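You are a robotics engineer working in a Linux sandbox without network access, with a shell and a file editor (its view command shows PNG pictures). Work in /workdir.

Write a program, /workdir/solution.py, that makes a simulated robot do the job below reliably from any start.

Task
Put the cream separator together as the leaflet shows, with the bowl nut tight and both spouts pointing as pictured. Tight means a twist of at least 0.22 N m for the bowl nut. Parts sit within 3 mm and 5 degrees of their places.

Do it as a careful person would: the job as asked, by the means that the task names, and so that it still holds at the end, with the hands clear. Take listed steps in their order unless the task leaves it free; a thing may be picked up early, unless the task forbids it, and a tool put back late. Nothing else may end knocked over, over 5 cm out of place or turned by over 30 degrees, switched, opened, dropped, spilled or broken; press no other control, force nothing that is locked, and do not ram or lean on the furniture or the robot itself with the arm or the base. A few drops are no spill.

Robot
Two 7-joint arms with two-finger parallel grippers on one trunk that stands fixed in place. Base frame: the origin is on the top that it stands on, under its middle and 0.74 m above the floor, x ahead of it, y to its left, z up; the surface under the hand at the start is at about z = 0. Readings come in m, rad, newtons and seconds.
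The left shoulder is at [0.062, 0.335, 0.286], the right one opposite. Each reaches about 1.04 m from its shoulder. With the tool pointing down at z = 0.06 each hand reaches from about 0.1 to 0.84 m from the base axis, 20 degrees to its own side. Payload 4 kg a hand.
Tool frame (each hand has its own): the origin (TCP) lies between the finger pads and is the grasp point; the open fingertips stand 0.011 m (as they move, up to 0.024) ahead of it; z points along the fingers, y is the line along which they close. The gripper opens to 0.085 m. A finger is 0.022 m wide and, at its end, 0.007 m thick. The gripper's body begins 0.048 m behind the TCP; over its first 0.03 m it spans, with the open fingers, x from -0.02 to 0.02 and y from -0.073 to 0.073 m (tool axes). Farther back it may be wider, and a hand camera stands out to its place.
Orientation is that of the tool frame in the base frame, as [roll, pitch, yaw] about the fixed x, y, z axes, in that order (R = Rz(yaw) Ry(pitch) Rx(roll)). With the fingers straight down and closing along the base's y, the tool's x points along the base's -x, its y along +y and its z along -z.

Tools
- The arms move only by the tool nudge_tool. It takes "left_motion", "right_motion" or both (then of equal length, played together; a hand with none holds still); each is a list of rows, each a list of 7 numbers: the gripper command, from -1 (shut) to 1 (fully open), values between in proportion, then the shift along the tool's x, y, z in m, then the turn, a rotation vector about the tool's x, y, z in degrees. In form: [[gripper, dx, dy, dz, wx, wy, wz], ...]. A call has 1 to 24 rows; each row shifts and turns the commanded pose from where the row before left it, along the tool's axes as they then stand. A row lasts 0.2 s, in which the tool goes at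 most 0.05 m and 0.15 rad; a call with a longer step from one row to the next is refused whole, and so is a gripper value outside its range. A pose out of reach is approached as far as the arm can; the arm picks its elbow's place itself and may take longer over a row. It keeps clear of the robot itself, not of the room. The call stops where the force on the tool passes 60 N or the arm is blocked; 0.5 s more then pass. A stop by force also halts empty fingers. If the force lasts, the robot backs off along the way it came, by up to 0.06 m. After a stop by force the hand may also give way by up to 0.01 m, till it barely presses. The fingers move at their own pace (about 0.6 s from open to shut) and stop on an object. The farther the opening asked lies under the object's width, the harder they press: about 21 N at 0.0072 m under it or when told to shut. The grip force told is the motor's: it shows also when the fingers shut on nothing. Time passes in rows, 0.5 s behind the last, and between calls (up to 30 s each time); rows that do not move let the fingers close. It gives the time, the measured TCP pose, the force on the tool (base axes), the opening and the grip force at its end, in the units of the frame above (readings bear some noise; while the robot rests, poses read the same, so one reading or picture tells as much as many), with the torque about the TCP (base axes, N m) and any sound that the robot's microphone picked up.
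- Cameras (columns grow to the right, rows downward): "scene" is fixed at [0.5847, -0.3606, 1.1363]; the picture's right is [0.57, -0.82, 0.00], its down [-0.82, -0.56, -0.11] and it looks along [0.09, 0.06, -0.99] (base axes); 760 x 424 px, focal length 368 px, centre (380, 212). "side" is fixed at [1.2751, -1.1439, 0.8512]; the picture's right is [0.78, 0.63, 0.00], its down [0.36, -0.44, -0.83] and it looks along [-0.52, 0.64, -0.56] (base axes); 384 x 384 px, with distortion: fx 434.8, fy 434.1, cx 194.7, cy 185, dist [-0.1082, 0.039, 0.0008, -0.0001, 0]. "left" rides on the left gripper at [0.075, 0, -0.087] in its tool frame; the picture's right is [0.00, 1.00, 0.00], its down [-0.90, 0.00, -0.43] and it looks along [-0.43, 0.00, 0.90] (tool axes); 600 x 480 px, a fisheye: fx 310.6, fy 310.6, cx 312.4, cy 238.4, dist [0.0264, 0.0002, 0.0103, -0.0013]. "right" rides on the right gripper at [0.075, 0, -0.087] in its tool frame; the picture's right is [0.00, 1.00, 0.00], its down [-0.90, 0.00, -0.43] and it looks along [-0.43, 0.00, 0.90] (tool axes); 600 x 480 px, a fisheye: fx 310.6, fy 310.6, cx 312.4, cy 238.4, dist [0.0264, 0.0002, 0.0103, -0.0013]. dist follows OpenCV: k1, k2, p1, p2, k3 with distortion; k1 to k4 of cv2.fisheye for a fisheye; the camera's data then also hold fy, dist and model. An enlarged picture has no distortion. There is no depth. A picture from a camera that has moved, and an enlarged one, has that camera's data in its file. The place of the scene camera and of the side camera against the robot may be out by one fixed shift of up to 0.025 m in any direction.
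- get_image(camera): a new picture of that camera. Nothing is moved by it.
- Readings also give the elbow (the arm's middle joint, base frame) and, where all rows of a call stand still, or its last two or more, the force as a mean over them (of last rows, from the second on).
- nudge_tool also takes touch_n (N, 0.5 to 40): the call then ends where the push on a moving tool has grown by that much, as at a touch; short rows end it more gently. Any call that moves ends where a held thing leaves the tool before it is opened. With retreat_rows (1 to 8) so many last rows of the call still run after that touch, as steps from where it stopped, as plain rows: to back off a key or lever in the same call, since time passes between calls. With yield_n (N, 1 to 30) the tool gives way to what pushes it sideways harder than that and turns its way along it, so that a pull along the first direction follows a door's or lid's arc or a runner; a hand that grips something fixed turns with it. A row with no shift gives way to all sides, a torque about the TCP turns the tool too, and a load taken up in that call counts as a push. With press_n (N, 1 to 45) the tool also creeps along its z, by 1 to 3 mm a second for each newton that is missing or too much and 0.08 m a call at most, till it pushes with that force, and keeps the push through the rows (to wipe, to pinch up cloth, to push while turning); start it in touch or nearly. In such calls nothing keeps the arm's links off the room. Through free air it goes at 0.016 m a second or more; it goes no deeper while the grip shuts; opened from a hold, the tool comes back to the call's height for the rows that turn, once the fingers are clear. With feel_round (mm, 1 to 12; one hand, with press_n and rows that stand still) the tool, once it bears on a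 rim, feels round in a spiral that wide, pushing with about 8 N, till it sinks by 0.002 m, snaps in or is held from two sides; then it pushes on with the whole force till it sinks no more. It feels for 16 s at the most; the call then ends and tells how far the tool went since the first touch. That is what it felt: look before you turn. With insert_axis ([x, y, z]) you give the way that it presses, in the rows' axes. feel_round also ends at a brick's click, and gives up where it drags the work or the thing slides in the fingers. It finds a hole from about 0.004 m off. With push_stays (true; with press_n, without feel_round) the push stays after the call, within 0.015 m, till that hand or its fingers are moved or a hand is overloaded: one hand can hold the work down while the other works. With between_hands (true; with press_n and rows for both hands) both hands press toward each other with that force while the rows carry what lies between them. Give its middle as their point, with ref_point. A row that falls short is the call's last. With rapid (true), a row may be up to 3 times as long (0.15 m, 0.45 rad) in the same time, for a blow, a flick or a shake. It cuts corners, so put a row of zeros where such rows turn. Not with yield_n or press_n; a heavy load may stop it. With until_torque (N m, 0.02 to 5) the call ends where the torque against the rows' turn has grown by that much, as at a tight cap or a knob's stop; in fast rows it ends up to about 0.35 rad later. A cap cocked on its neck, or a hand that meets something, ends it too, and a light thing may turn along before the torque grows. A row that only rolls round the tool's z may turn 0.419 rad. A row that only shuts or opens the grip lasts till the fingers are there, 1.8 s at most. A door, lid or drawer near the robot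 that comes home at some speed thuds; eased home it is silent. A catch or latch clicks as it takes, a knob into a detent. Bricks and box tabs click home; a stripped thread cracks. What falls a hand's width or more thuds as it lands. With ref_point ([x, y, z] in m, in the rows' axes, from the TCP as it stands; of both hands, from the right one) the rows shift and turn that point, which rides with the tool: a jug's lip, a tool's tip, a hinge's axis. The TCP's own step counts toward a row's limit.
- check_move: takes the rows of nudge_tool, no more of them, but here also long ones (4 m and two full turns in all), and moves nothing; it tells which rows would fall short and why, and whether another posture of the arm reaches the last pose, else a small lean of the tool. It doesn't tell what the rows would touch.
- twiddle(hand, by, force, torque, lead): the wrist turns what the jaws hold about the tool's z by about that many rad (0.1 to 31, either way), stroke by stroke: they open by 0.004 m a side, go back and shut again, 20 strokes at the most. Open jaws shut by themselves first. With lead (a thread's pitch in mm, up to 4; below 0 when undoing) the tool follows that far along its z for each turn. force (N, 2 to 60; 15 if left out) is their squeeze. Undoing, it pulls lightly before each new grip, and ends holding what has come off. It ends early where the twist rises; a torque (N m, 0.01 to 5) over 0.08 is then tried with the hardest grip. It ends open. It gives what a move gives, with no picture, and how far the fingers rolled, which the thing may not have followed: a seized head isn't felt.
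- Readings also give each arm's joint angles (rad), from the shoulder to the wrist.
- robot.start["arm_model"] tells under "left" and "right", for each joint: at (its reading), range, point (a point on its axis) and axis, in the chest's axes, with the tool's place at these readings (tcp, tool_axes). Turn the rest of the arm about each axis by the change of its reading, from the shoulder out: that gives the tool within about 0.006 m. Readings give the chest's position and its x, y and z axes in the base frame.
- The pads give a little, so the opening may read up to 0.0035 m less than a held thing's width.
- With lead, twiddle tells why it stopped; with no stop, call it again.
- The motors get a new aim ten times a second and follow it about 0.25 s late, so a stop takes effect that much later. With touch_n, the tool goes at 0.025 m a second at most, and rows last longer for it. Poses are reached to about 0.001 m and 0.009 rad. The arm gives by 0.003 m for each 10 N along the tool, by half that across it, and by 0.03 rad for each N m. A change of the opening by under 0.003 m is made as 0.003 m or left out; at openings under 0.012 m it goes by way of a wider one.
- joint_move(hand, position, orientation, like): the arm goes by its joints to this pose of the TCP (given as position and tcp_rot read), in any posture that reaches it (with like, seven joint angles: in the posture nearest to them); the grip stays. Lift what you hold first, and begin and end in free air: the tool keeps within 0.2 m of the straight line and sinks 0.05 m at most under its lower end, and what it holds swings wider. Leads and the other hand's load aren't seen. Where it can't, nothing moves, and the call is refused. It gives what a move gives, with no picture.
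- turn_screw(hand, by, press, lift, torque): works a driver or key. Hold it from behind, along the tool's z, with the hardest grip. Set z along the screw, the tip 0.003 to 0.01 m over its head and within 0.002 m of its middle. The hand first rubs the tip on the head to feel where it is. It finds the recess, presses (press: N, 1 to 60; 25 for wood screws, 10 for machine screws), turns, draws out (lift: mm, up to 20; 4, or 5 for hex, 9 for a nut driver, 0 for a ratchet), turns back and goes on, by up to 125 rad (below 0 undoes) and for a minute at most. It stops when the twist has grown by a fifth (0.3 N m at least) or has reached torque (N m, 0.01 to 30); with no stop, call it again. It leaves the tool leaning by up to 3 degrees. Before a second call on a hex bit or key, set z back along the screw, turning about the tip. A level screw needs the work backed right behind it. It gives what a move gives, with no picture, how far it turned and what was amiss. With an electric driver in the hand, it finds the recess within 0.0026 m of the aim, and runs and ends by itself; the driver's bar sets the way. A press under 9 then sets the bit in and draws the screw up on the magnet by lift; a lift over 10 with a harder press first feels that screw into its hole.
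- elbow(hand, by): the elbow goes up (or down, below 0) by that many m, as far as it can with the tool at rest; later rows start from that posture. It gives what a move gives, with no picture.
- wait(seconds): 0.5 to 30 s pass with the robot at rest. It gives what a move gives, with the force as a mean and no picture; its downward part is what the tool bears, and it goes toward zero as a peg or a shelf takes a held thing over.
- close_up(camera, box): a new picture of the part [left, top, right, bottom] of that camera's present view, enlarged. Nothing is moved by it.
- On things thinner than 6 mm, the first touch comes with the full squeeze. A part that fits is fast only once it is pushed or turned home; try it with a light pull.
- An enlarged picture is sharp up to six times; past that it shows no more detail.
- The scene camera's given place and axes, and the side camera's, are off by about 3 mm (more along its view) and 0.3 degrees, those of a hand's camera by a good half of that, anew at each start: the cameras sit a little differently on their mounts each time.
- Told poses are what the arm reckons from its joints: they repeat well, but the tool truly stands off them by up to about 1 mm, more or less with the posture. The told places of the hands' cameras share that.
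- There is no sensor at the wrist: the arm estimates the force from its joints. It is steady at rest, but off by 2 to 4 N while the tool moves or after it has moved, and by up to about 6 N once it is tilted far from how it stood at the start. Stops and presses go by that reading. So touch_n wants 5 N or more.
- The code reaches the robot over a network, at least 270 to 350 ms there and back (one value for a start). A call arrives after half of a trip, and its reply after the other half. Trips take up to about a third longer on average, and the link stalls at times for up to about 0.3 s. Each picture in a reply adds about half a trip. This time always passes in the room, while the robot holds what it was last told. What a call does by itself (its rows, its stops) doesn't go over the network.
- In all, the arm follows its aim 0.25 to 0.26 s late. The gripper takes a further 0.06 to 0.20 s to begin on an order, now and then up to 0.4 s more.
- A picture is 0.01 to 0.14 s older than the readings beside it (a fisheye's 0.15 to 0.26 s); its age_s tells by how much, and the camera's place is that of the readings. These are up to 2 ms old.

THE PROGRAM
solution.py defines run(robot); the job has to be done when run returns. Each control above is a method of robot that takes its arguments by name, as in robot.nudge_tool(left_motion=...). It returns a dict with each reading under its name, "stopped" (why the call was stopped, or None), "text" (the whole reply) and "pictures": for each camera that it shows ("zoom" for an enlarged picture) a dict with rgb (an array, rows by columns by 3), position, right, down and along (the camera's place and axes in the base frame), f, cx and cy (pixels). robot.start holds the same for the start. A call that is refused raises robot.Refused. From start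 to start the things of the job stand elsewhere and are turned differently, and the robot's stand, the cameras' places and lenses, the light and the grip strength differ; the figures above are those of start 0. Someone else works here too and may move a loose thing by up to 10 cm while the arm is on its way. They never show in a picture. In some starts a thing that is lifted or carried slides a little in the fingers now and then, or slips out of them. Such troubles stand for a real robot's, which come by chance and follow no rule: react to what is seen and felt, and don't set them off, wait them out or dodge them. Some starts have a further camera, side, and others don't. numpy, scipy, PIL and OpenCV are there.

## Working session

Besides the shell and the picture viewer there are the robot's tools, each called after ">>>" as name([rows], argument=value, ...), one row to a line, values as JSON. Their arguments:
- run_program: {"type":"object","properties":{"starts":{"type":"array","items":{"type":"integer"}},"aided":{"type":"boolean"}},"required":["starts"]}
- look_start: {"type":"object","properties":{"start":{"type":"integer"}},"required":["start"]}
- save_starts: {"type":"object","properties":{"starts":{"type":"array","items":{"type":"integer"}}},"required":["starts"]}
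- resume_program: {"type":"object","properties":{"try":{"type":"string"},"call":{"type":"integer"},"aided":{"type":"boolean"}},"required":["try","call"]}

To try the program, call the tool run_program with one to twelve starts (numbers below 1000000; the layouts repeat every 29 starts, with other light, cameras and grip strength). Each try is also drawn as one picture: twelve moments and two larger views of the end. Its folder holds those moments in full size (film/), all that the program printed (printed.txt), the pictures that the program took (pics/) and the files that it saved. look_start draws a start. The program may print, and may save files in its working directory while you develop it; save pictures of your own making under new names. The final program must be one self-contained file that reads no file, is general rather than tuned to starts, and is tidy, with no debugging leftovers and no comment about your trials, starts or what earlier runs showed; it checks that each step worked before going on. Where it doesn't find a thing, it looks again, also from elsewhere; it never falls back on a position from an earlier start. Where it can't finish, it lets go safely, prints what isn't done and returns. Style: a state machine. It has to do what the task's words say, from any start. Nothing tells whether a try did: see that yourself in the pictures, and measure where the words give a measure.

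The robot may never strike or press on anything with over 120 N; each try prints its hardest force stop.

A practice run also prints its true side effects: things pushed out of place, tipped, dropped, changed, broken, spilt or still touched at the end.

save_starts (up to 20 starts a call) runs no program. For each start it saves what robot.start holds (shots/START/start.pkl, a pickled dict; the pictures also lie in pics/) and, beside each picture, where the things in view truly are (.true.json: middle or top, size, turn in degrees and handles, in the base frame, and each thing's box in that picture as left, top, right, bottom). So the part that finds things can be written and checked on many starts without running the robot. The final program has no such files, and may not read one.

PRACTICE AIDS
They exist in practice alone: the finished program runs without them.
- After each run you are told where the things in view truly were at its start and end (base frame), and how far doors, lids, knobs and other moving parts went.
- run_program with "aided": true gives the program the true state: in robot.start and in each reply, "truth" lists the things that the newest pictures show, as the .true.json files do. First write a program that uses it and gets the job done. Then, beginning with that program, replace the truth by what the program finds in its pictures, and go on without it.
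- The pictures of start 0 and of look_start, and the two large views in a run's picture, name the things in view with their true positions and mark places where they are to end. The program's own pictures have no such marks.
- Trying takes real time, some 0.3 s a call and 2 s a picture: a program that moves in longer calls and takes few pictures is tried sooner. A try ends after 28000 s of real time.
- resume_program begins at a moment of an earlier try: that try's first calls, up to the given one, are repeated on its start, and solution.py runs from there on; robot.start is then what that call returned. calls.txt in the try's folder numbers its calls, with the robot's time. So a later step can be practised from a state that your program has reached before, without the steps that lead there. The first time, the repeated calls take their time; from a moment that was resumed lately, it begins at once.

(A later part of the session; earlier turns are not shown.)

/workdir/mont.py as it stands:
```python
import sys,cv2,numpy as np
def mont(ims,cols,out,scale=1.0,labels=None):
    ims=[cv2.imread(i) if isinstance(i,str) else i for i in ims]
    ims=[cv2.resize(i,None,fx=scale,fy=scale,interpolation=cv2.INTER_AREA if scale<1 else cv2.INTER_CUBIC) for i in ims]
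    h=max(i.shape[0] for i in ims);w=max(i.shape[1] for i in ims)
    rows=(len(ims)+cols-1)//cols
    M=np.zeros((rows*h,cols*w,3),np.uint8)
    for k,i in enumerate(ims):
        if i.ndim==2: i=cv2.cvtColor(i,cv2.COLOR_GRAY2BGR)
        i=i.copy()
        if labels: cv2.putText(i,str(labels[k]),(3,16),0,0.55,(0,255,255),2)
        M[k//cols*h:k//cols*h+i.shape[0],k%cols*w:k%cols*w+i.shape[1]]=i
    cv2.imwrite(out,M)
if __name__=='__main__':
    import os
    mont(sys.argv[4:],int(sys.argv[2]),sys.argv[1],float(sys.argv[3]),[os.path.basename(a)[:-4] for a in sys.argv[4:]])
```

>>> run_program(starts=[29,30,31,32,33,34,35,36,37,38,39,40])

```text
start 29: the program ran to its end; ended at 1035 s after 417 calls; force stops 0; side effects: none; picture: runs/028_start29/film.png
truly, at the start (base frame, m): separator stand middle [0.506, -0.191, 0.048], turned 92.0 degrees; bowl bottom middle [0.499, -0.408, 0.054], turned 86.0 degrees; bowl gasket middle [0.674, -0.342, 0.024], turned 86.0 degrees; milk distributor middle [0.494, -0.486, 0.032], turned 86.0 degrees; cone disc middle [0.573, -0.57, 0.029], turned 86.0 degrees; cone disc middle [0.568, -0.648, 0.029], turned 86.0 degrees; cone disc middle [0.579, -0.492, 0.029], turned 86.0 degrees; cone disc middle [0.653, -0.654, 0.029], turned 86.0 degrees; cone disc middle [0.658, -0.576, 0.029], turned 86.0 degrees; cone disc middle [0.664, -0.498, 0.029], turned 86.0 degrees; copper top disc middle [0.584, -0.414, 0.035], turned 86.0 degrees; bowl hood middle [0.489, -0.564, 0.039], turned 86.0 degrees; skim milk spout middle [0.625, 0.006, 0.033], turned 136.0 degrees; cream spout middle [0.649, 0.17, 0.04], turned -97.0 degrees; float chamber middle [0.447, -0.005, 0.028], turned 88.0 degrees; milk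 float middle [0.669, -0.42, 0.022], turned 86.0 degrees
truly, at the end (base frame, m): separator stand middle [0.506, -0.191, 0.048], turned 92.0 degrees; bowl bottom middle [0.549, -0.19, 0.12], turned 88.0 degrees; bowl gasket middle [0.55, -0.19, 0.085], turned 55.0 degrees; milk distributor middle [0.55, -0.19, 0.113], turned 88.0 degrees; cone disc middle [0.55, -0.19, 0.107], turned 85.0 degrees; cone disc middle [0.55, -0.19, 0.113], turned 84.0 degrees; cone disc middle [0.55, -0.19, 0.1], turned 88.0 degrees; cone disc middle [0.55, -0.19, 0.116], turned 86.0 degrees; cone disc middle [0.55, -0.19, 0.11], turned 84.0 degrees; cone disc middle [0.55, -0.19, 0.103], turned 85.0 degrees; copper top disc middle [0.55, -0.191, 0.126], turned 85.0 degrees; bowl hood middle [0.549, -0.19, 0.116], turned 85.0 degrees; skim milk spout middle [0.564, -0.211, 0.097], turned -54.0 degrees; cream spout middle [0.563, -0.17, 0.142], turned 56.0 degrees; float chamber middle [0.549, -0.191, 0.182], turned 87.0 degrees; milk float middle [0.548, -0.191, 0.187], turned 86.0 degrees
The separator is assembled.

start 30: the program ran to its end; ended at 306 s after 114 calls; force stops 2, the hardest at 82 N; side effects: none; picture: runs/028_start30/film.png
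truly, at the start (base frame, m): separator stand middle [0.5, -0.19, 0.048], turned 90.0 degrees; bowl bottom middle [0.48, -0.402, 0.054], turned 86.0 degrees; bowl gasket middle [0.654, -0.335, 0.024], turned 86.0 degrees; milk distributor middle [0.475, -0.48, 0.032], turned 86.0 degrees; cone disc middle [0.555, -0.563, 0.029], turned 86.0 degrees; cone disc middle [0.55, -0.641, 0.029], turned 86.0 degrees; cone disc middle [0.56, -0.485, 0.029], turned 86.0 degrees; cone disc middle [0.635, -0.646, 0.029], turned 86.0 degrees; cone disc middle [0.64, -0.568, 0.029], turned 86.0 degrees; cone disc middle [0.645, -0.491, 0.029], turned 86.0 degrees; copper top disc middle [0.565, -0.407, 0.035], turned 86.0 degrees; bowl hood middle [0.47, -0.558, 0.039], turned 86.0 degrees; skim milk spout middle [0.619, 0.003, 0.033], turned 143.0 degrees; cream spout middle [0.623, 0.168, 0.04], turned -90.0 degrees; float chamber middle [0.443, -0.029, 0.028], turned 95.0 degrees; milk float middle [0.649, -0.413, 0.022], turned 86.0 degrees
truly, at the end (base frame, m): separator stand middle [0.5, -0.19, 0.048], turned 90.0 degrees; bowl bottom middle [0.543, -0.191, 0.12], turned 90.0 degrees; bowl gasket middle [0.543, -0.19, 0.085], turned 56.0 degrees; milk distributor middle [0.475, -0.48, 0.032], turned 86.0 degrees; cone disc middle [0.555, -0.563, 0.029], turned 86.0 degrees; cone disc middle [0.55, -0.641, 0.029], turned 86.0 degrees; cone disc middle [0.56, -0.485, 0.029], turned 86.0 degrees; cone disc middle [0.635, -0.646, 0.029], turned 86.0 degrees; cone disc middle [0.64, -0.568, 0.029], turned 86.0 degrees; cone disc middle [0.645, -0.491, 0.029], turned 86.0 degrees; copper top disc middle [0.565, -0.407, 0.035], turned 86.0 degrees; bowl hood middle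 [0.47, -0.558, 0.039], turned 86.0 degrees; skim milk spout middle [0.619, 0.003, 0.033], turned 143.0 degrees; cream spout middle [0.623, 0.168, 0.04], turned -90.0 degrees; float chamber middle [0.443, -0.029, 0.028], turned 95.0 degrees; milk float middle [0.649, -0.413, 0.022], turned 86.0 degrees
Not done: gasket, distributor, cone disc 1, cone disc 2, cone disc 3, cone disc 4, cone disc 5, cone disc 6, top disc, hood, bowl nut, skim milk spout, cream spout, float chamber, float, tank, plug

start 31: the program ran to its end; ended at 1049 s after 415 calls; force stops 0; side effects: none; picture: runs/028_start31/film.png
truly, at the start (base frame, m): separator stand middle [0.5, -0.19, 0.048], turned 90.0 degrees; bowl bottom middle [0.502, -0.408, 0.054], turned 92.0 degrees; bowl gasket middle [0.669, -0.324, 0.024], turned 92.0 degrees; milk distributor middle [0.505, -0.486, 0.032], turned 92.0 degrees; cone disc middle [0.592, -0.56, 0.029], turned 92.0 degrees; cone disc middle [0.595, -0.638, 0.029], turned 92.0 degrees; cone disc middle [0.589, -0.483, 0.029], turned 92.0 degrees; cone disc middle [0.68, -0.635, 0.029], turned 92.0 degrees; cone disc middle [0.677, -0.557, 0.029], turned 92.0 degrees; cone disc middle [0.674, -0.479, 0.029], turned 92.0 degrees; copper top disc middle [0.587, -0.405, 0.035], turned 92.0 degrees; bowl hood middle [0.507, -0.564, 0.039], turned 92.0 degrees; skim milk spout middle [0.623, -0.004, 0.033], turned 141.0 degrees; cream spout middle [0.633, 0.162, 0.04], turned -92.0 degrees; float chamber middle [0.447, -0.03, 0.028], turned 93.0 degrees; milk float middle [0.672, -0.402, 0.022], turned 92.0 degrees
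truly, at the end (base frame, m): separator stand middle [0.5, -0.19, 0.048], turned 90.0 degrees; bowl bottom middle [0.543, -0.19, 0.12], turned 86.0 degrees; bowl gasket middle [0.543, -0.19, 0.085], turned 50.0 degrees; milk distributor middle [0.543, -0.19, 0.113], turned 85.0 degrees; cone disc middle [0.543, -0.19, 0.107], turned 86.0 degrees; cone disc middle [0.544, -0.19, 0.113], turned 86.0 degrees; cone disc middle [0.543, -0.19, 0.1], turned 86.0 degrees; cone disc middle [0.543, -0.19, 0.116], turned 86.0 degrees; cone disc middle [0.543, -0.19, 0.11], turned 87.0 degrees; cone disc middle [0.543, -0.19, 0.103], turned 87.0 degrees; copper top disc middle [0.544, -0.19, 0.126], turned 86.0 degrees; bowl hood middle [0.543, -0.19, 0.116], turned 85.0 degrees; skim milk spout middle [0.557, -0.21, 0.097], turned -55.0 degrees; cream spout middle [0.557, -0.17, 0.142], turned 55.0 degrees; float chamber middle [0.543, -0.189, 0.182], turned 94.0 degrees; milk float middle [0.542, -0.189, 0.187], turned 92.0 degrees
The separator is assembled.

start 32: the program ran to its end; ended at 310 s after 119 calls; force stops 3, the hardest at 78 N; side effects: none; picture: runs/028_start32/film.png
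truly, at the start (base frame, m): separator stand middle [0.509, -0.191, 0.048], turned 92.0 degrees; bowl bottom middle [0.495, -0.412, 0.054], turned 90.0 degrees; bowl gasket middle [0.665, -0.334, 0.024], turned 90.0 degrees; milk distributor middle [0.495, -0.49, 0.032], turned 90.0 degrees; cone disc middle [0.58, -0.568, 0.029], turned 90.0 degrees; cone disc middle [0.58, -0.646, 0.029], turned 90.0 degrees; cone disc middle [0.58, -0.49, 0.029], turned 90.0 degrees; cone disc middle [0.665, -0.646, 0.029], turned 90.0 degrees; cone disc middle [0.665, -0.568, 0.029], turned 90.0 degrees; cone disc middle [0.665, -0.49, 0.029], turned 90.0 degrees; copper top disc middle [0.58, -0.412, 0.035], turned 90.0 degrees; bowl hood middle [0.495, -0.568, 0.039], turned 90.0 degrees; skim milk spout middle [0.634, 0.001, 0.033], turned 138.0 degrees; cream spout middle [0.653, 0.165, 0.04], turned -95.0 degrees; float chamber middle [0.457, -0.015, 0.028], turned 90.0 degrees; milk float middle [0.665, -0.412, 0.022], turned 90.0 degrees
truly, at the end (base frame, m): separator stand middle [0.509, -0.191, 0.048], turned 92.0 degrees; bowl bottom middle [0.552, -0.188, 0.12], turned 92.0 degrees; bowl gasket middle [0.552, -0.188, 0.085], turned 61.0 degrees; milk distributor middle [0.495, -0.49, 0.032], turned 90.0 degrees; cone disc middle [0.58, -0.568, 0.029], turned 90.0 degrees; cone disc middle [0.58, -0.646, 0.029], turned 90.0 degrees; cone disc middle [0.58, -0.49, 0.029], turned 90.0 degrees; cone disc middle [0.665, -0.646, 0.029], turned 90.0 degrees; cone disc middle [0.665, -0.568, 0.029], turned 90.0 degrees; cone disc middle [0.665, -0.49, 0.029], turned 90.0 degrees; copper top disc middle [0.58, -0.412, 0.035], turned 90.0 degrees; bowl hood middle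 [0.495, -0.568, 0.039], turned 90.0 degrees; skim milk spout middle [0.634, 0.001, 0.033], turned 138.0 degrees; cream spout middle [0.653, 0.165, 0.04], turned -95.0 degrees; float chamber middle [0.457, -0.015, 0.028], turned 90.0 degrees; milk float middle [0.665, -0.412, 0.022], turned 90.0 degrees
Not done: gasket, distributor, cone disc 1, cone disc 2, cone disc 3, cone disc 4, cone disc 5, cone disc 6, top disc, hood, bowl nut, skim milk spout, cream spout, float chamber, float, tank, plug

start 33: the program ran to its end; ended at 1055 s after 410 calls; force stops 0; side effects: none; picture: runs/028_start33/film.png
truly, at the start (base frame, m): separator stand middle [0.5, -0.188, 0.048], turned 91.0 degrees; bowl bottom middle [0.508, -0.41, 0.054], turned 87.0 degrees; bowl gasket middle [0.681, -0.34, 0.024], turned 87.0 degrees; milk distributor middle [0.504, -0.487, 0.032], turned 87.0 degrees; cone disc middle [0.585, -0.569, 0.029], turned 87.0 degrees; cone disc middle [0.581, -0.647, 0.029], turned 87.0 degrees; cone disc middle [0.589, -0.492, 0.029], turned 87.0 degrees; cone disc middle [0.666, -0.651, 0.029], turned 87.0 degrees; cone disc middle [0.67, -0.574, 0.029], turned 87.0 degrees; cone disc middle [0.674, -0.496, 0.029], turned 87.0 degrees; copper top disc middle [0.593, -0.414, 0.035], turned 87.0 degrees; bowl hood middle [0.5, -0.565, 0.039], turned 87.0 degrees; skim milk spout middle [0.634, -0.005, 0.033], turned 138.0 degrees; cream spout middle [0.652, 0.16, 0.04], turned -95.0 degrees; float chamber middle [0.457, -0.022, 0.028], turned 90.0 degrees; milk float middle [0.678, -0.418, 0.022], turned 87.0 degrees
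truly, at the end (base frame, m): separator stand middle [0.5, -0.188, 0.048], turned 91.0 degrees; bowl bottom middle [0.543, -0.188, 0.12], turned 87.0 degrees; bowl gasket middle [0.544, -0.188, 0.085], turned 51.0 degrees; milk distributor middle [0.543, -0.188, 0.113], turned 87.0 degrees; cone disc middle [0.544, -0.188, 0.107], turned 81.0 degrees; cone disc middle [0.544, -0.188, 0.113], turned 79.0 degrees; cone disc middle [0.544, -0.188, 0.1], turned 85.0 degrees; cone disc middle [0.544, -0.188, 0.116], turned 82.0 degrees; cone disc middle [0.544, -0.188, 0.11], turned 81.0 degrees; cone disc middle [0.544, -0.188, 0.103], turned 84.0 degrees; copper top disc middle [0.544, -0.188, 0.126], turned 82.0 degrees; bowl hood middle [0.543, -0.187, 0.116], turned 82.0 degrees; skim milk spout middle [0.558, -0.207, 0.097], turned -54.0 degrees; cream spout middle [0.556, -0.166, 0.142], turned 57.0 degrees; float chamber middle [0.544, -0.186, 0.182], turned 92.0 degrees; milk float middle [0.543, -0.186, 0.187], turned 86.0 degrees
The separator is assembled.

start 34: the program ran to its end; ended at 789 s after 277 calls; force stops 0; side effects: none; picture: runs/028_start34/film.png
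truly, at the start (base frame, m): separator stand middle [0.492, -0.189, 0.048], turned 88.0 degrees; bowl bottom middle [0.495, -0.412, 0.054], turned 90.0 degrees; bowl gasket middle [0.665, -0.334, 0.024], turned 90.0 degrees; milk distributor middle [0.495, -0.49, 0.032], turned 90.0 degrees; cone disc middle [0.58, -0.568, 0.029], turned 90.0 degrees; cone disc middle [0.58, -0.646, 0.029], turned 90.0 degrees; cone disc middle [0.58, -0.49, 0.029], turned 90.0 degrees; cone disc middle [0.665, -0.646, 0.029], turned 90.0 degrees; cone disc middle [0.665, -0.568, 0.029], turned 90.0 degrees; cone disc middle [0.665, -0.49, 0.029], turned 90.0 degrees; copper top disc middle [0.58, -0.412, 0.035], turned 90.0 degrees; bowl hood middle [0.495, -0.568, 0.039], turned 90.0 degrees; skim milk spout middle [0.625, -0.001, 0.033], turned 138.0 degrees; cream spout middle [0.643, 0.163, 0.04], turned -95.0 degrees; float chamber middle [0.447, -0.018, 0.028], turned 90.0 degrees; milk float middle [0.665, -0.412, 0.022], turned 90.0 degrees
truly, at the end (base frame, m): separator stand middle [0.492, -0.189, 0.048], turned 88.0 degrees; bowl bottom middle [0.535, -0.19, 0.12], turned 83.0 degrees; bowl gasket middle [0.535, -0.189, 0.085], turned 45.0 degrees; milk distributor middle [0.535, -0.19, 0.113], turned 83.0 degrees; cone disc middle [0.535, -0.189, 0.107], turned 83.0 degrees; cone disc middle [0.535, -0.19, 0.113], turned 83.0 degrees; cone disc middle [0.535, -0.189, 0.1], turned 83.0 degrees; cone disc middle [0.535, -0.19, 0.116], turned 83.0 degrees; cone disc middle [0.535, -0.189, 0.11], turned 82.0 degrees; cone disc middle [0.535, -0.189, 0.103], turned 83.0 degrees; copper top disc middle [0.535, -0.19, 0.126], turned 83.0 degrees; bowl hood middle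 [0.535, -0.189, 0.116], turned 83.0 degrees; skim milk spout middle [0.625, -0.001, 0.033], turned 138.0 degrees; cream spout middle [0.643, 0.163, 0.04], turned -95.0 degrees; float chamber middle [0.447, -0.018, 0.028], turned 90.0 degrees; milk float middle [0.665, -0.412, 0.022], turned 90.0 degrees
Not done: bowl nut, skim milk spout, cream spout, float chamber, float, tank, plug

start 35: the program ran to its end; ended at 317 s after 120 calls; force stops 5, the hardest at 88 N; side effects: none; picture: runs/028_start35/film.png
truly, at the start (base frame, m): separator stand middle [0.5, -0.19, 0.048], turned 90.0 degrees; bowl bottom middle [0.505, -0.414, 0.054], turned 88.0 degrees; bowl gasket middle [0.678, -0.342, 0.024], turned 88.0 degrees; milk distributor middle [0.503, -0.492, 0.032], turned 88.0 degrees; cone disc middle [0.585, -0.572, 0.029], turned 88.0 degrees; cone disc middle [0.582, -0.65, 0.029], turned 88.0 degrees; cone disc middle [0.588, -0.495, 0.029], turned 88.0 degrees; cone disc middle [0.667, -0.653, 0.029], turned 88.0 degrees; cone disc middle [0.67, -0.575, 0.029], turned 88.0 degrees; cone disc middle [0.673, -0.497, 0.029], turned 88.0 degrees; copper top disc middle [0.59, -0.417, 0.035], turned 88.0 degrees; bowl hood middle [0.5, -0.57, 0.039], turned 88.0 degrees; skim milk spout middle [0.625, 0.0, 0.033], turned 137.0 degrees; cream spout middle [0.646, 0.164, 0.04], turned -96.0 degrees; float chamber middle [0.447, -0.014, 0.028], turned 89.0 degrees; milk float middle [0.675, -0.419, 0.022], turned 88.0 degrees
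truly, at the end (base frame, m): separator stand middle [0.5, -0.19, 0.048], turned 90.0 degrees; bowl bottom middle [0.544, -0.19, 0.12], turned 90.0 degrees; bowl gasket middle [0.543, -0.19, 0.085], turned 64.0 degrees; milk distributor middle [0.503, -0.492, 0.032], turned 88.0 degrees; cone disc middle [0.585, -0.572, 0.029], turned 88.0 degrees; cone disc middle [0.582, -0.65, 0.029], turned 88.0 degrees; cone disc middle [0.588, -0.495, 0.029], turned 88.0 degrees; cone disc middle [0.667, -0.653, 0.029], turned 88.0 degrees; cone disc middle [0.67, -0.575, 0.029], turned 88.0 degrees; cone disc middle [0.673, -0.497, 0.029], turned 88.0 degrees; copper top disc middle [0.59, -0.417, 0.035], turned 88.0 degrees; bowl hood middle [0.5, -0.57, 0.039], turned 88.0 degrees; skim milk spout middle [0.625, 0.0, 0.033], turned 137.0 degrees; cream spout middle [0.646, 0.164, 0.04], turned -96.0 degrees; float chamber middle [0.447, -0.014, 0.028], turned 89.0 degrees; milk float middle [0.675, -0.419, 0.022], turned 88.0 degrees
Not done: gasket, distributor, cone disc 1, cone disc 2, cone disc 3, cone disc 4, cone disc 5, cone disc 6, top disc, hood, bowl nut, skim milk spout, cream spout, float chamber, float, tank, plug

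start 36: the program ran to its end; ended at 298 s after 116 calls; force stops 3, the hardest at 79 N; side effects: none; picture: runs/028_start36/film.png
truly, at the start (base frame, m): separator stand middle [0.492, -0.19, 0.048], turned 90.0 degrees; bowl bottom middle [0.495, -0.412, 0.054], turned 90.0 degrees; bowl gasket middle [0.665, -0.334, 0.024], turned 90.0 degrees; milk distributor middle [0.495, -0.49, 0.032], turned 90.0 degrees; cone disc middle [0.58, -0.568, 0.029], turned 90.0 degrees; cone disc middle [0.58, -0.646, 0.029], turned 90.0 degrees; cone disc middle [0.58, -0.49, 0.029], turned 90.0 degrees; cone disc middle [0.665, -0.646, 0.029], turned 90.0 degrees; cone disc middle [0.665, -0.568, 0.029], turned 90.0 degrees; cone disc middle [0.665, -0.49, 0.029], turned 90.0 degrees; copper top disc middle [0.58, -0.412, 0.035], turned 90.0 degrees; bowl hood middle [0.495, -0.568, 0.039], turned 90.0 degrees; skim milk spout middle [0.647, -0.002, 0.033], turned 142.0 degrees; cream spout middle [0.654, 0.164, 0.04], turned -91.0 degrees; float chamber middle [0.471, -0.031, 0.028], turned 94.0 degrees; milk float middle [0.665, -0.412, 0.022], turned 90.0 degrees
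truly, at the end (base frame, m): separator stand middle [0.492, -0.19, 0.048], turned 90.0 degrees; bowl bottom middle [0.535, -0.189, 0.12], turned 90.0 degrees; bowl gasket middle [0.535, -0.189, 0.085], turned 53.0 degrees; milk distributor middle [0.495, -0.49, 0.032], turned 90.0 degrees; cone disc middle [0.58, -0.568, 0.029], turned 90.0 degrees; cone disc middle [0.58, -0.646, 0.029], turned 90.0 degrees; cone disc middle [0.58, -0.49, 0.029], turned 90.0 degrees; cone disc middle [0.665, -0.646, 0.029], turned 90.0 degrees; cone disc middle [0.665, -0.568, 0.029], turned 90.0 degrees; cone disc middle [0.665, -0.49, 0.029], turned 90.0 degrees; copper top disc middle [0.58, -0.412, 0.035], turned 90.0 degrees; bowl hood middle [0.495, -0.568, 0.039], turned 90.0 degrees; skim milk spout middle [0.647, -0.002, 0.033], turned 142.0 degrees; cream spout middle [0.654, 0.164, 0.04], turned -91.0 degrees; float chamber middle [0.471, -0.031, 0.028], turned 94.0 degrees; milk float middle [0.665, -0.412, 0.022], turned 90.0 degrees
Not done: gasket, distributor, cone disc 1, cone disc 2, cone disc 3, cone disc 4, cone disc 5, cone disc 6, top disc, hood, bowl nut, skim milk spout, cream spout, float chamber, float, tank, plug

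start 37: the program ran to its end; ended at 538 s after 250 calls; force stops 0; side effects: none; picture: runs/028_start37/film.png
truly, at the start (base frame, m): separator stand middle [0.5, -0.19, 0.048], turned 90.0 degrees; bowl bottom middle [0.486, -0.411, 0.054], turned 92.0 degrees; bowl gasket middle [0.653, -0.326, 0.024], turned 92.0 degrees; milk distributor middle [0.489, -0.488, 0.032], turned 92.0 degrees; cone disc middle [0.577, -0.563, 0.029], turned 92.0 degrees; cone disc middle [0.581, -0.641, 0.029], turned 92.0 degrees; cone disc middle [0.574, -0.485, 0.029], turned 92.0 degrees; cone disc middle [0.666, -0.637, 0.029], turned 92.0 degrees; cone disc middle [0.662, -0.559, 0.029], turned 92.0 degrees; cone disc middle [0.659, -0.482, 0.029], turned 92.0 degrees; copper top disc middle [0.571, -0.407, 0.035], turned 92.0 degrees; bowl hood middle [0.492, -0.566, 0.039], turned 92.0 degrees; skim milk spout middle [0.642, 0.008, 0.033], turned 143.0 degrees; cream spout middle [0.645, 0.174, 0.04], turned -90.0 degrees; float chamber middle [0.466, -0.025, 0.028], turned 95.0 degrees; milk float middle [0.656, -0.404, 0.022], turned 92.0 degrees
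truly, at the end (base frame, m): separator stand middle [0.5, -0.19, 0.048], turned 90.0 degrees; bowl bottom middle [0.543, -0.19, 0.12], turned 92.0 degrees; bowl gasket middle [0.543, -0.189, 0.085], turned 55.0 degrees; milk distributor middle [0.543, -0.191, 0.113], turned 92.0 degrees; cone disc middle [0.543, -0.191, 0.107], turned 92.0 degrees; cone disc middle [0.543, -0.191, 0.113], turned 93.0 degrees; cone disc middle [0.543, -0.19, 0.1], turned 93.0 degrees; cone disc middle [0.666, -0.636, 0.029], turned 92.0 degrees; cone disc middle [0.543, -0.191, 0.11], turned 93.0 degrees; cone disc middle [0.543, -0.191, 0.104], turned 92.0 degrees; copper top disc middle [0.571, -0.406, 0.035], turned 92.0 degrees; bowl hood middle [0.493, -0.566, 0.039], turned 92.0 degrees; skim milk spout middle [0.642, 0.008, 0.033], turned 143.0 degrees; cream spout middle [0.645, 0.174, 0.04], turned -90.0 degrees; float chamber middle [0.466, -0.025, 0.028], turned 95.0 degrees; milk float middle [0.656, -0.403, 0.022], turned 92.0 degrees
Not done: cone disc 6, top disc, hood, bowl nut, skim milk spout, cream spout, float chamber, float, tank, plug

start 38: the program ran to its end; ended at 773 s after 266 calls; force stops 0; side effects: none; picture: runs/028_start38/film.png
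truly, at the start (base frame, m): separator stand middle [0.5, -0.19, 0.048], turned 90.0 degrees; bowl bottom middle [0.509, -0.411, 0.054], turned 88.0 degrees; bowl gasket middle [0.682, -0.34, 0.024], turned 88.0 degrees; milk distributor middle [0.506, -0.489, 0.032], turned 88.0 degrees; cone disc middle [0.588, -0.57, 0.029], turned 88.0 degrees; cone disc middle [0.585, -0.648, 0.029], turned 88.0 degrees; cone disc middle [0.591, -0.492, 0.029], turned 88.0 degrees; cone disc middle [0.67, -0.651, 0.029], turned 88.0 degrees; cone disc middle [0.673, -0.574, 0.029], turned 88.0 degrees; cone disc middle [0.676, -0.496, 0.029], turned 88.0 degrees; copper top disc middle [0.594, -0.414, 0.035], turned 88.0 degrees; bowl hood middle [0.503, -0.567, 0.039], turned 88.0 degrees; skim milk spout middle [0.623, -0.003, 0.033], turned 138.0 degrees; cream spout middle [0.643, 0.161, 0.04], turned -95.0 degrees; float chamber middle [0.445, -0.018, 0.028], turned 90.0 degrees; milk float middle [0.679, -0.418, 0.022], turned 88.0 degrees
truly, at the end (base frame, m): separator stand middle [0.5, -0.19, 0.048], turned 90.0 degrees; bowl bottom middle [0.543, -0.19, 0.12], turned 84.0 degrees; bowl gasket middle [0.543, -0.189, 0.085], turned 64.0 degrees; milk distributor middle [0.543, -0.19, 0.113], turned 86.0 degrees; cone disc middle [0.544, -0.19, 0.107], turned 85.0 degrees; cone disc middle [0.543, -0.19, 0.113], turned 84.0 degrees; cone disc middle [0.543, -0.19, 0.1], turned 85.0 degrees; cone disc middle [0.543, -0.19, 0.116], turned 85.0 degrees; cone disc middle [0.544, -0.19, 0.11], turned 85.0 degrees; cone disc middle [0.543, -0.19, 0.103], turned 86.0 degrees; copper top disc middle [0.543, -0.19, 0.126], turned 85.0 degrees; bowl hood middle [0.543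, -0.191, 0.116], turned 85.0 degrees; skim milk spout middle [0.623, -0.003, 0.033], turned 138.0 degrees; cream spout middle [0.643, 0.161, 0.04], turned -95.0 degrees; float chamber middle [0.445, -0.018, 0.028], turned 90.0 degrees; milk float middle [0.679, -0.418, 0.022], turned 88.0 degrees
Not done: bowl nut, skim milk spout, cream spout, float chamber, float, tank, plug

start 39: the program ran to its end; ended at 307 s after 115 calls; force stops 2, the hardest at 71 N; side effects: none; picture: runs/028_start39/film.png
truly, at the start (base frame, m): separator stand middle [0.5, -0.19, 0.048], turned 90.0 degrees; bowl bottom middle [0.508, -0.403, 0.054], turned 86.0 degrees; bowl gasket middle [0.684, -0.337, 0.024], turned 86.0 degrees; milk distributor middle [0.503, -0.481, 0.032], turned 86.0 degrees; cone disc middle [0.582, -0.564, 0.029], turned 86.0 degrees; cone disc middle [0.576, -0.642, 0.029], turned 86.0 degrees; cone disc middle [0.588, -0.487, 0.029], turned 86.0 degrees; cone disc middle [0.661, -0.648, 0.029], turned 86.0 degrees; cone disc middle [0.667, -0.57, 0.029], turned 86.0 degrees; cone disc middle [0.672, -0.493, 0.029], turned 86.0 degrees; copper top disc middle [0.593, -0.409, 0.035], turned 86.0 degrees; bowl hood middle [0.497, -0.558, 0.039], turned 86.0 degrees; skim milk spout middle [0.617, 0.005, 0.033], turned 137.0 degrees; cream spout middle [0.639, 0.169, 0.04], turned -96.0 degrees; float chamber middle [0.439, -0.008, 0.028], turned 89.0 degrees; milk float middle [0.678, -0.415, 0.022], turned 86.0 degrees
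truly, at the end (base frame, m): separator stand middle [0.502, -0.192, 0.048], turned 88.0 degrees; bowl bottom middle [0.545, -0.192, 0.12], turned 88.0 degrees; bowl gasket middle [0.545, -0.192, 0.085], turned 65.0 degrees; milk distributor middle [0.503, -0.481, 0.032], turned 86.0 degrees; cone disc middle [0.582, -0.564, 0.029], turned 86.0 degrees; cone disc middle [0.576, -0.642, 0.029], turned 86.0 degrees; cone disc middle [0.588, -0.487, 0.029], turned 86.0 degrees; cone disc middle [0.661, -0.648, 0.029], turned 86.0 degrees; cone disc middle [0.667, -0.57, 0.029], turned 86.0 degrees; cone disc middle [0.672, -0.493, 0.029], turned 86.0 degrees; copper top disc middle [0.593, -0.409, 0.035], turned 86.0 degrees; bowl hood middle [0.497, -0.558, 0.039], turned 86.0 degrees; skim milk spout middle [0.617, 0.005, 0.033], turned 137.0 degrees; cream spout middle [0.639, 0.169, 0.04], turned -96.0 degrees; float chamber middle [0.439, -0.008, 0.028], turned 89.0 degrees; milk float middle [0.678, -0.415, 0.022], turned 86.0 degrees
Not done: gasket, distributor, cone disc 1, cone disc 2, cone disc 3, cone disc 4, cone disc 5, cone disc 6, top disc, hood, bowl nut, skim milk spout, cream spout, float chamber, float, tank, plug

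start 40: the program ran to its end; ended at 307 s after 115 calls; force stops 4, the hardest at 88 N; side effects: none; picture: runs/028_start40/film.png
truly, at the start (base frame, m): separator stand middle [0.507, -0.192, 0.048], turned 89.0 degrees; bowl bottom middle [0.512, -0.407, 0.054], turned 90.0 degrees; bowl gasket middle [0.682, -0.329, 0.024], turned 90.0 degrees; milk distributor middle [0.512, -0.485, 0.032], turned 90.0 degrees; cone disc middle [0.597, -0.563, 0.029], turned 90.0 degrees; cone disc middle [0.597, -0.641, 0.029], turned 90.0 degrees; cone disc middle [0.597, -0.485, 0.029], turned 90.0 degrees; cone disc middle [0.682, -0.641, 0.029], turned 90.0 degrees; cone disc middle [0.682, -0.563, 0.029], turned 90.0 degrees; cone disc middle [0.682, -0.485, 0.029], turned 90.0 degrees; copper top disc middle [0.597, -0.407, 0.035], turned 90.0 degrees; bowl hood middle [0.512, -0.563, 0.039], turned 90.0 degrees; skim milk spout middle [0.617, 0.0, 0.033], turned 143.0 degrees; cream spout middle [0.622, 0.166, 0.04], turned -90.0 degrees; float chamber middle [0.441, -0.03, 0.028], turned 95.0 degrees; milk float middle [0.682, -0.407, 0.022], turned 90.0 degrees
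truly, at the end (base frame, m): separator stand middle [0.507, -0.192, 0.048], turned 89.0 degrees; bowl bottom middle [0.55, -0.192, 0.12], turned 89.0 degrees; bowl gasket middle [0.55, -0.193, 0.085], turned 54.0 degrees; milk distributor middle [0.512, -0.485, 0.032], turned 90.0 degrees; cone disc middle [0.597, -0.563, 0.029], turned 90.0 degrees; cone disc middle [0.597, -0.641, 0.029], turned 90.0 degrees; cone disc middle [0.597, -0.485, 0.029], turned 90.0 degrees; cone disc middle [0.682, -0.641, 0.029], turned 90.0 degrees; cone disc middle [0.682, -0.563, 0.029], turned 90.0 degrees; cone disc middle [0.682, -0.485, 0.029], turned 90.0 degrees; copper top disc middle [0.597, -0.407, 0.035], turned 90.0 degrees; bowl hood middle [0.512, -0.563, 0.039], turned 90.0 degrees; skim milk spout middle [0.617, 0.0, 0.033], turned 143.0 degrees; cream spout middle [0.622, 0.166, 0.04], turned -90.0 degrees; float chamber middle [0.441, -0.03, 0.028], turned 95.0 degrees; milk float middle [0.682, -0.407, 0.022], turned 90.0 degrees
Not done: gasket, distributor, cone disc 1, cone disc 2, cone disc 3, cone disc 4, cone disc 5, cone disc 6, top disc, hood, bowl nut, skim milk spout, cream spout, float chamber, float, tank, plug
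```

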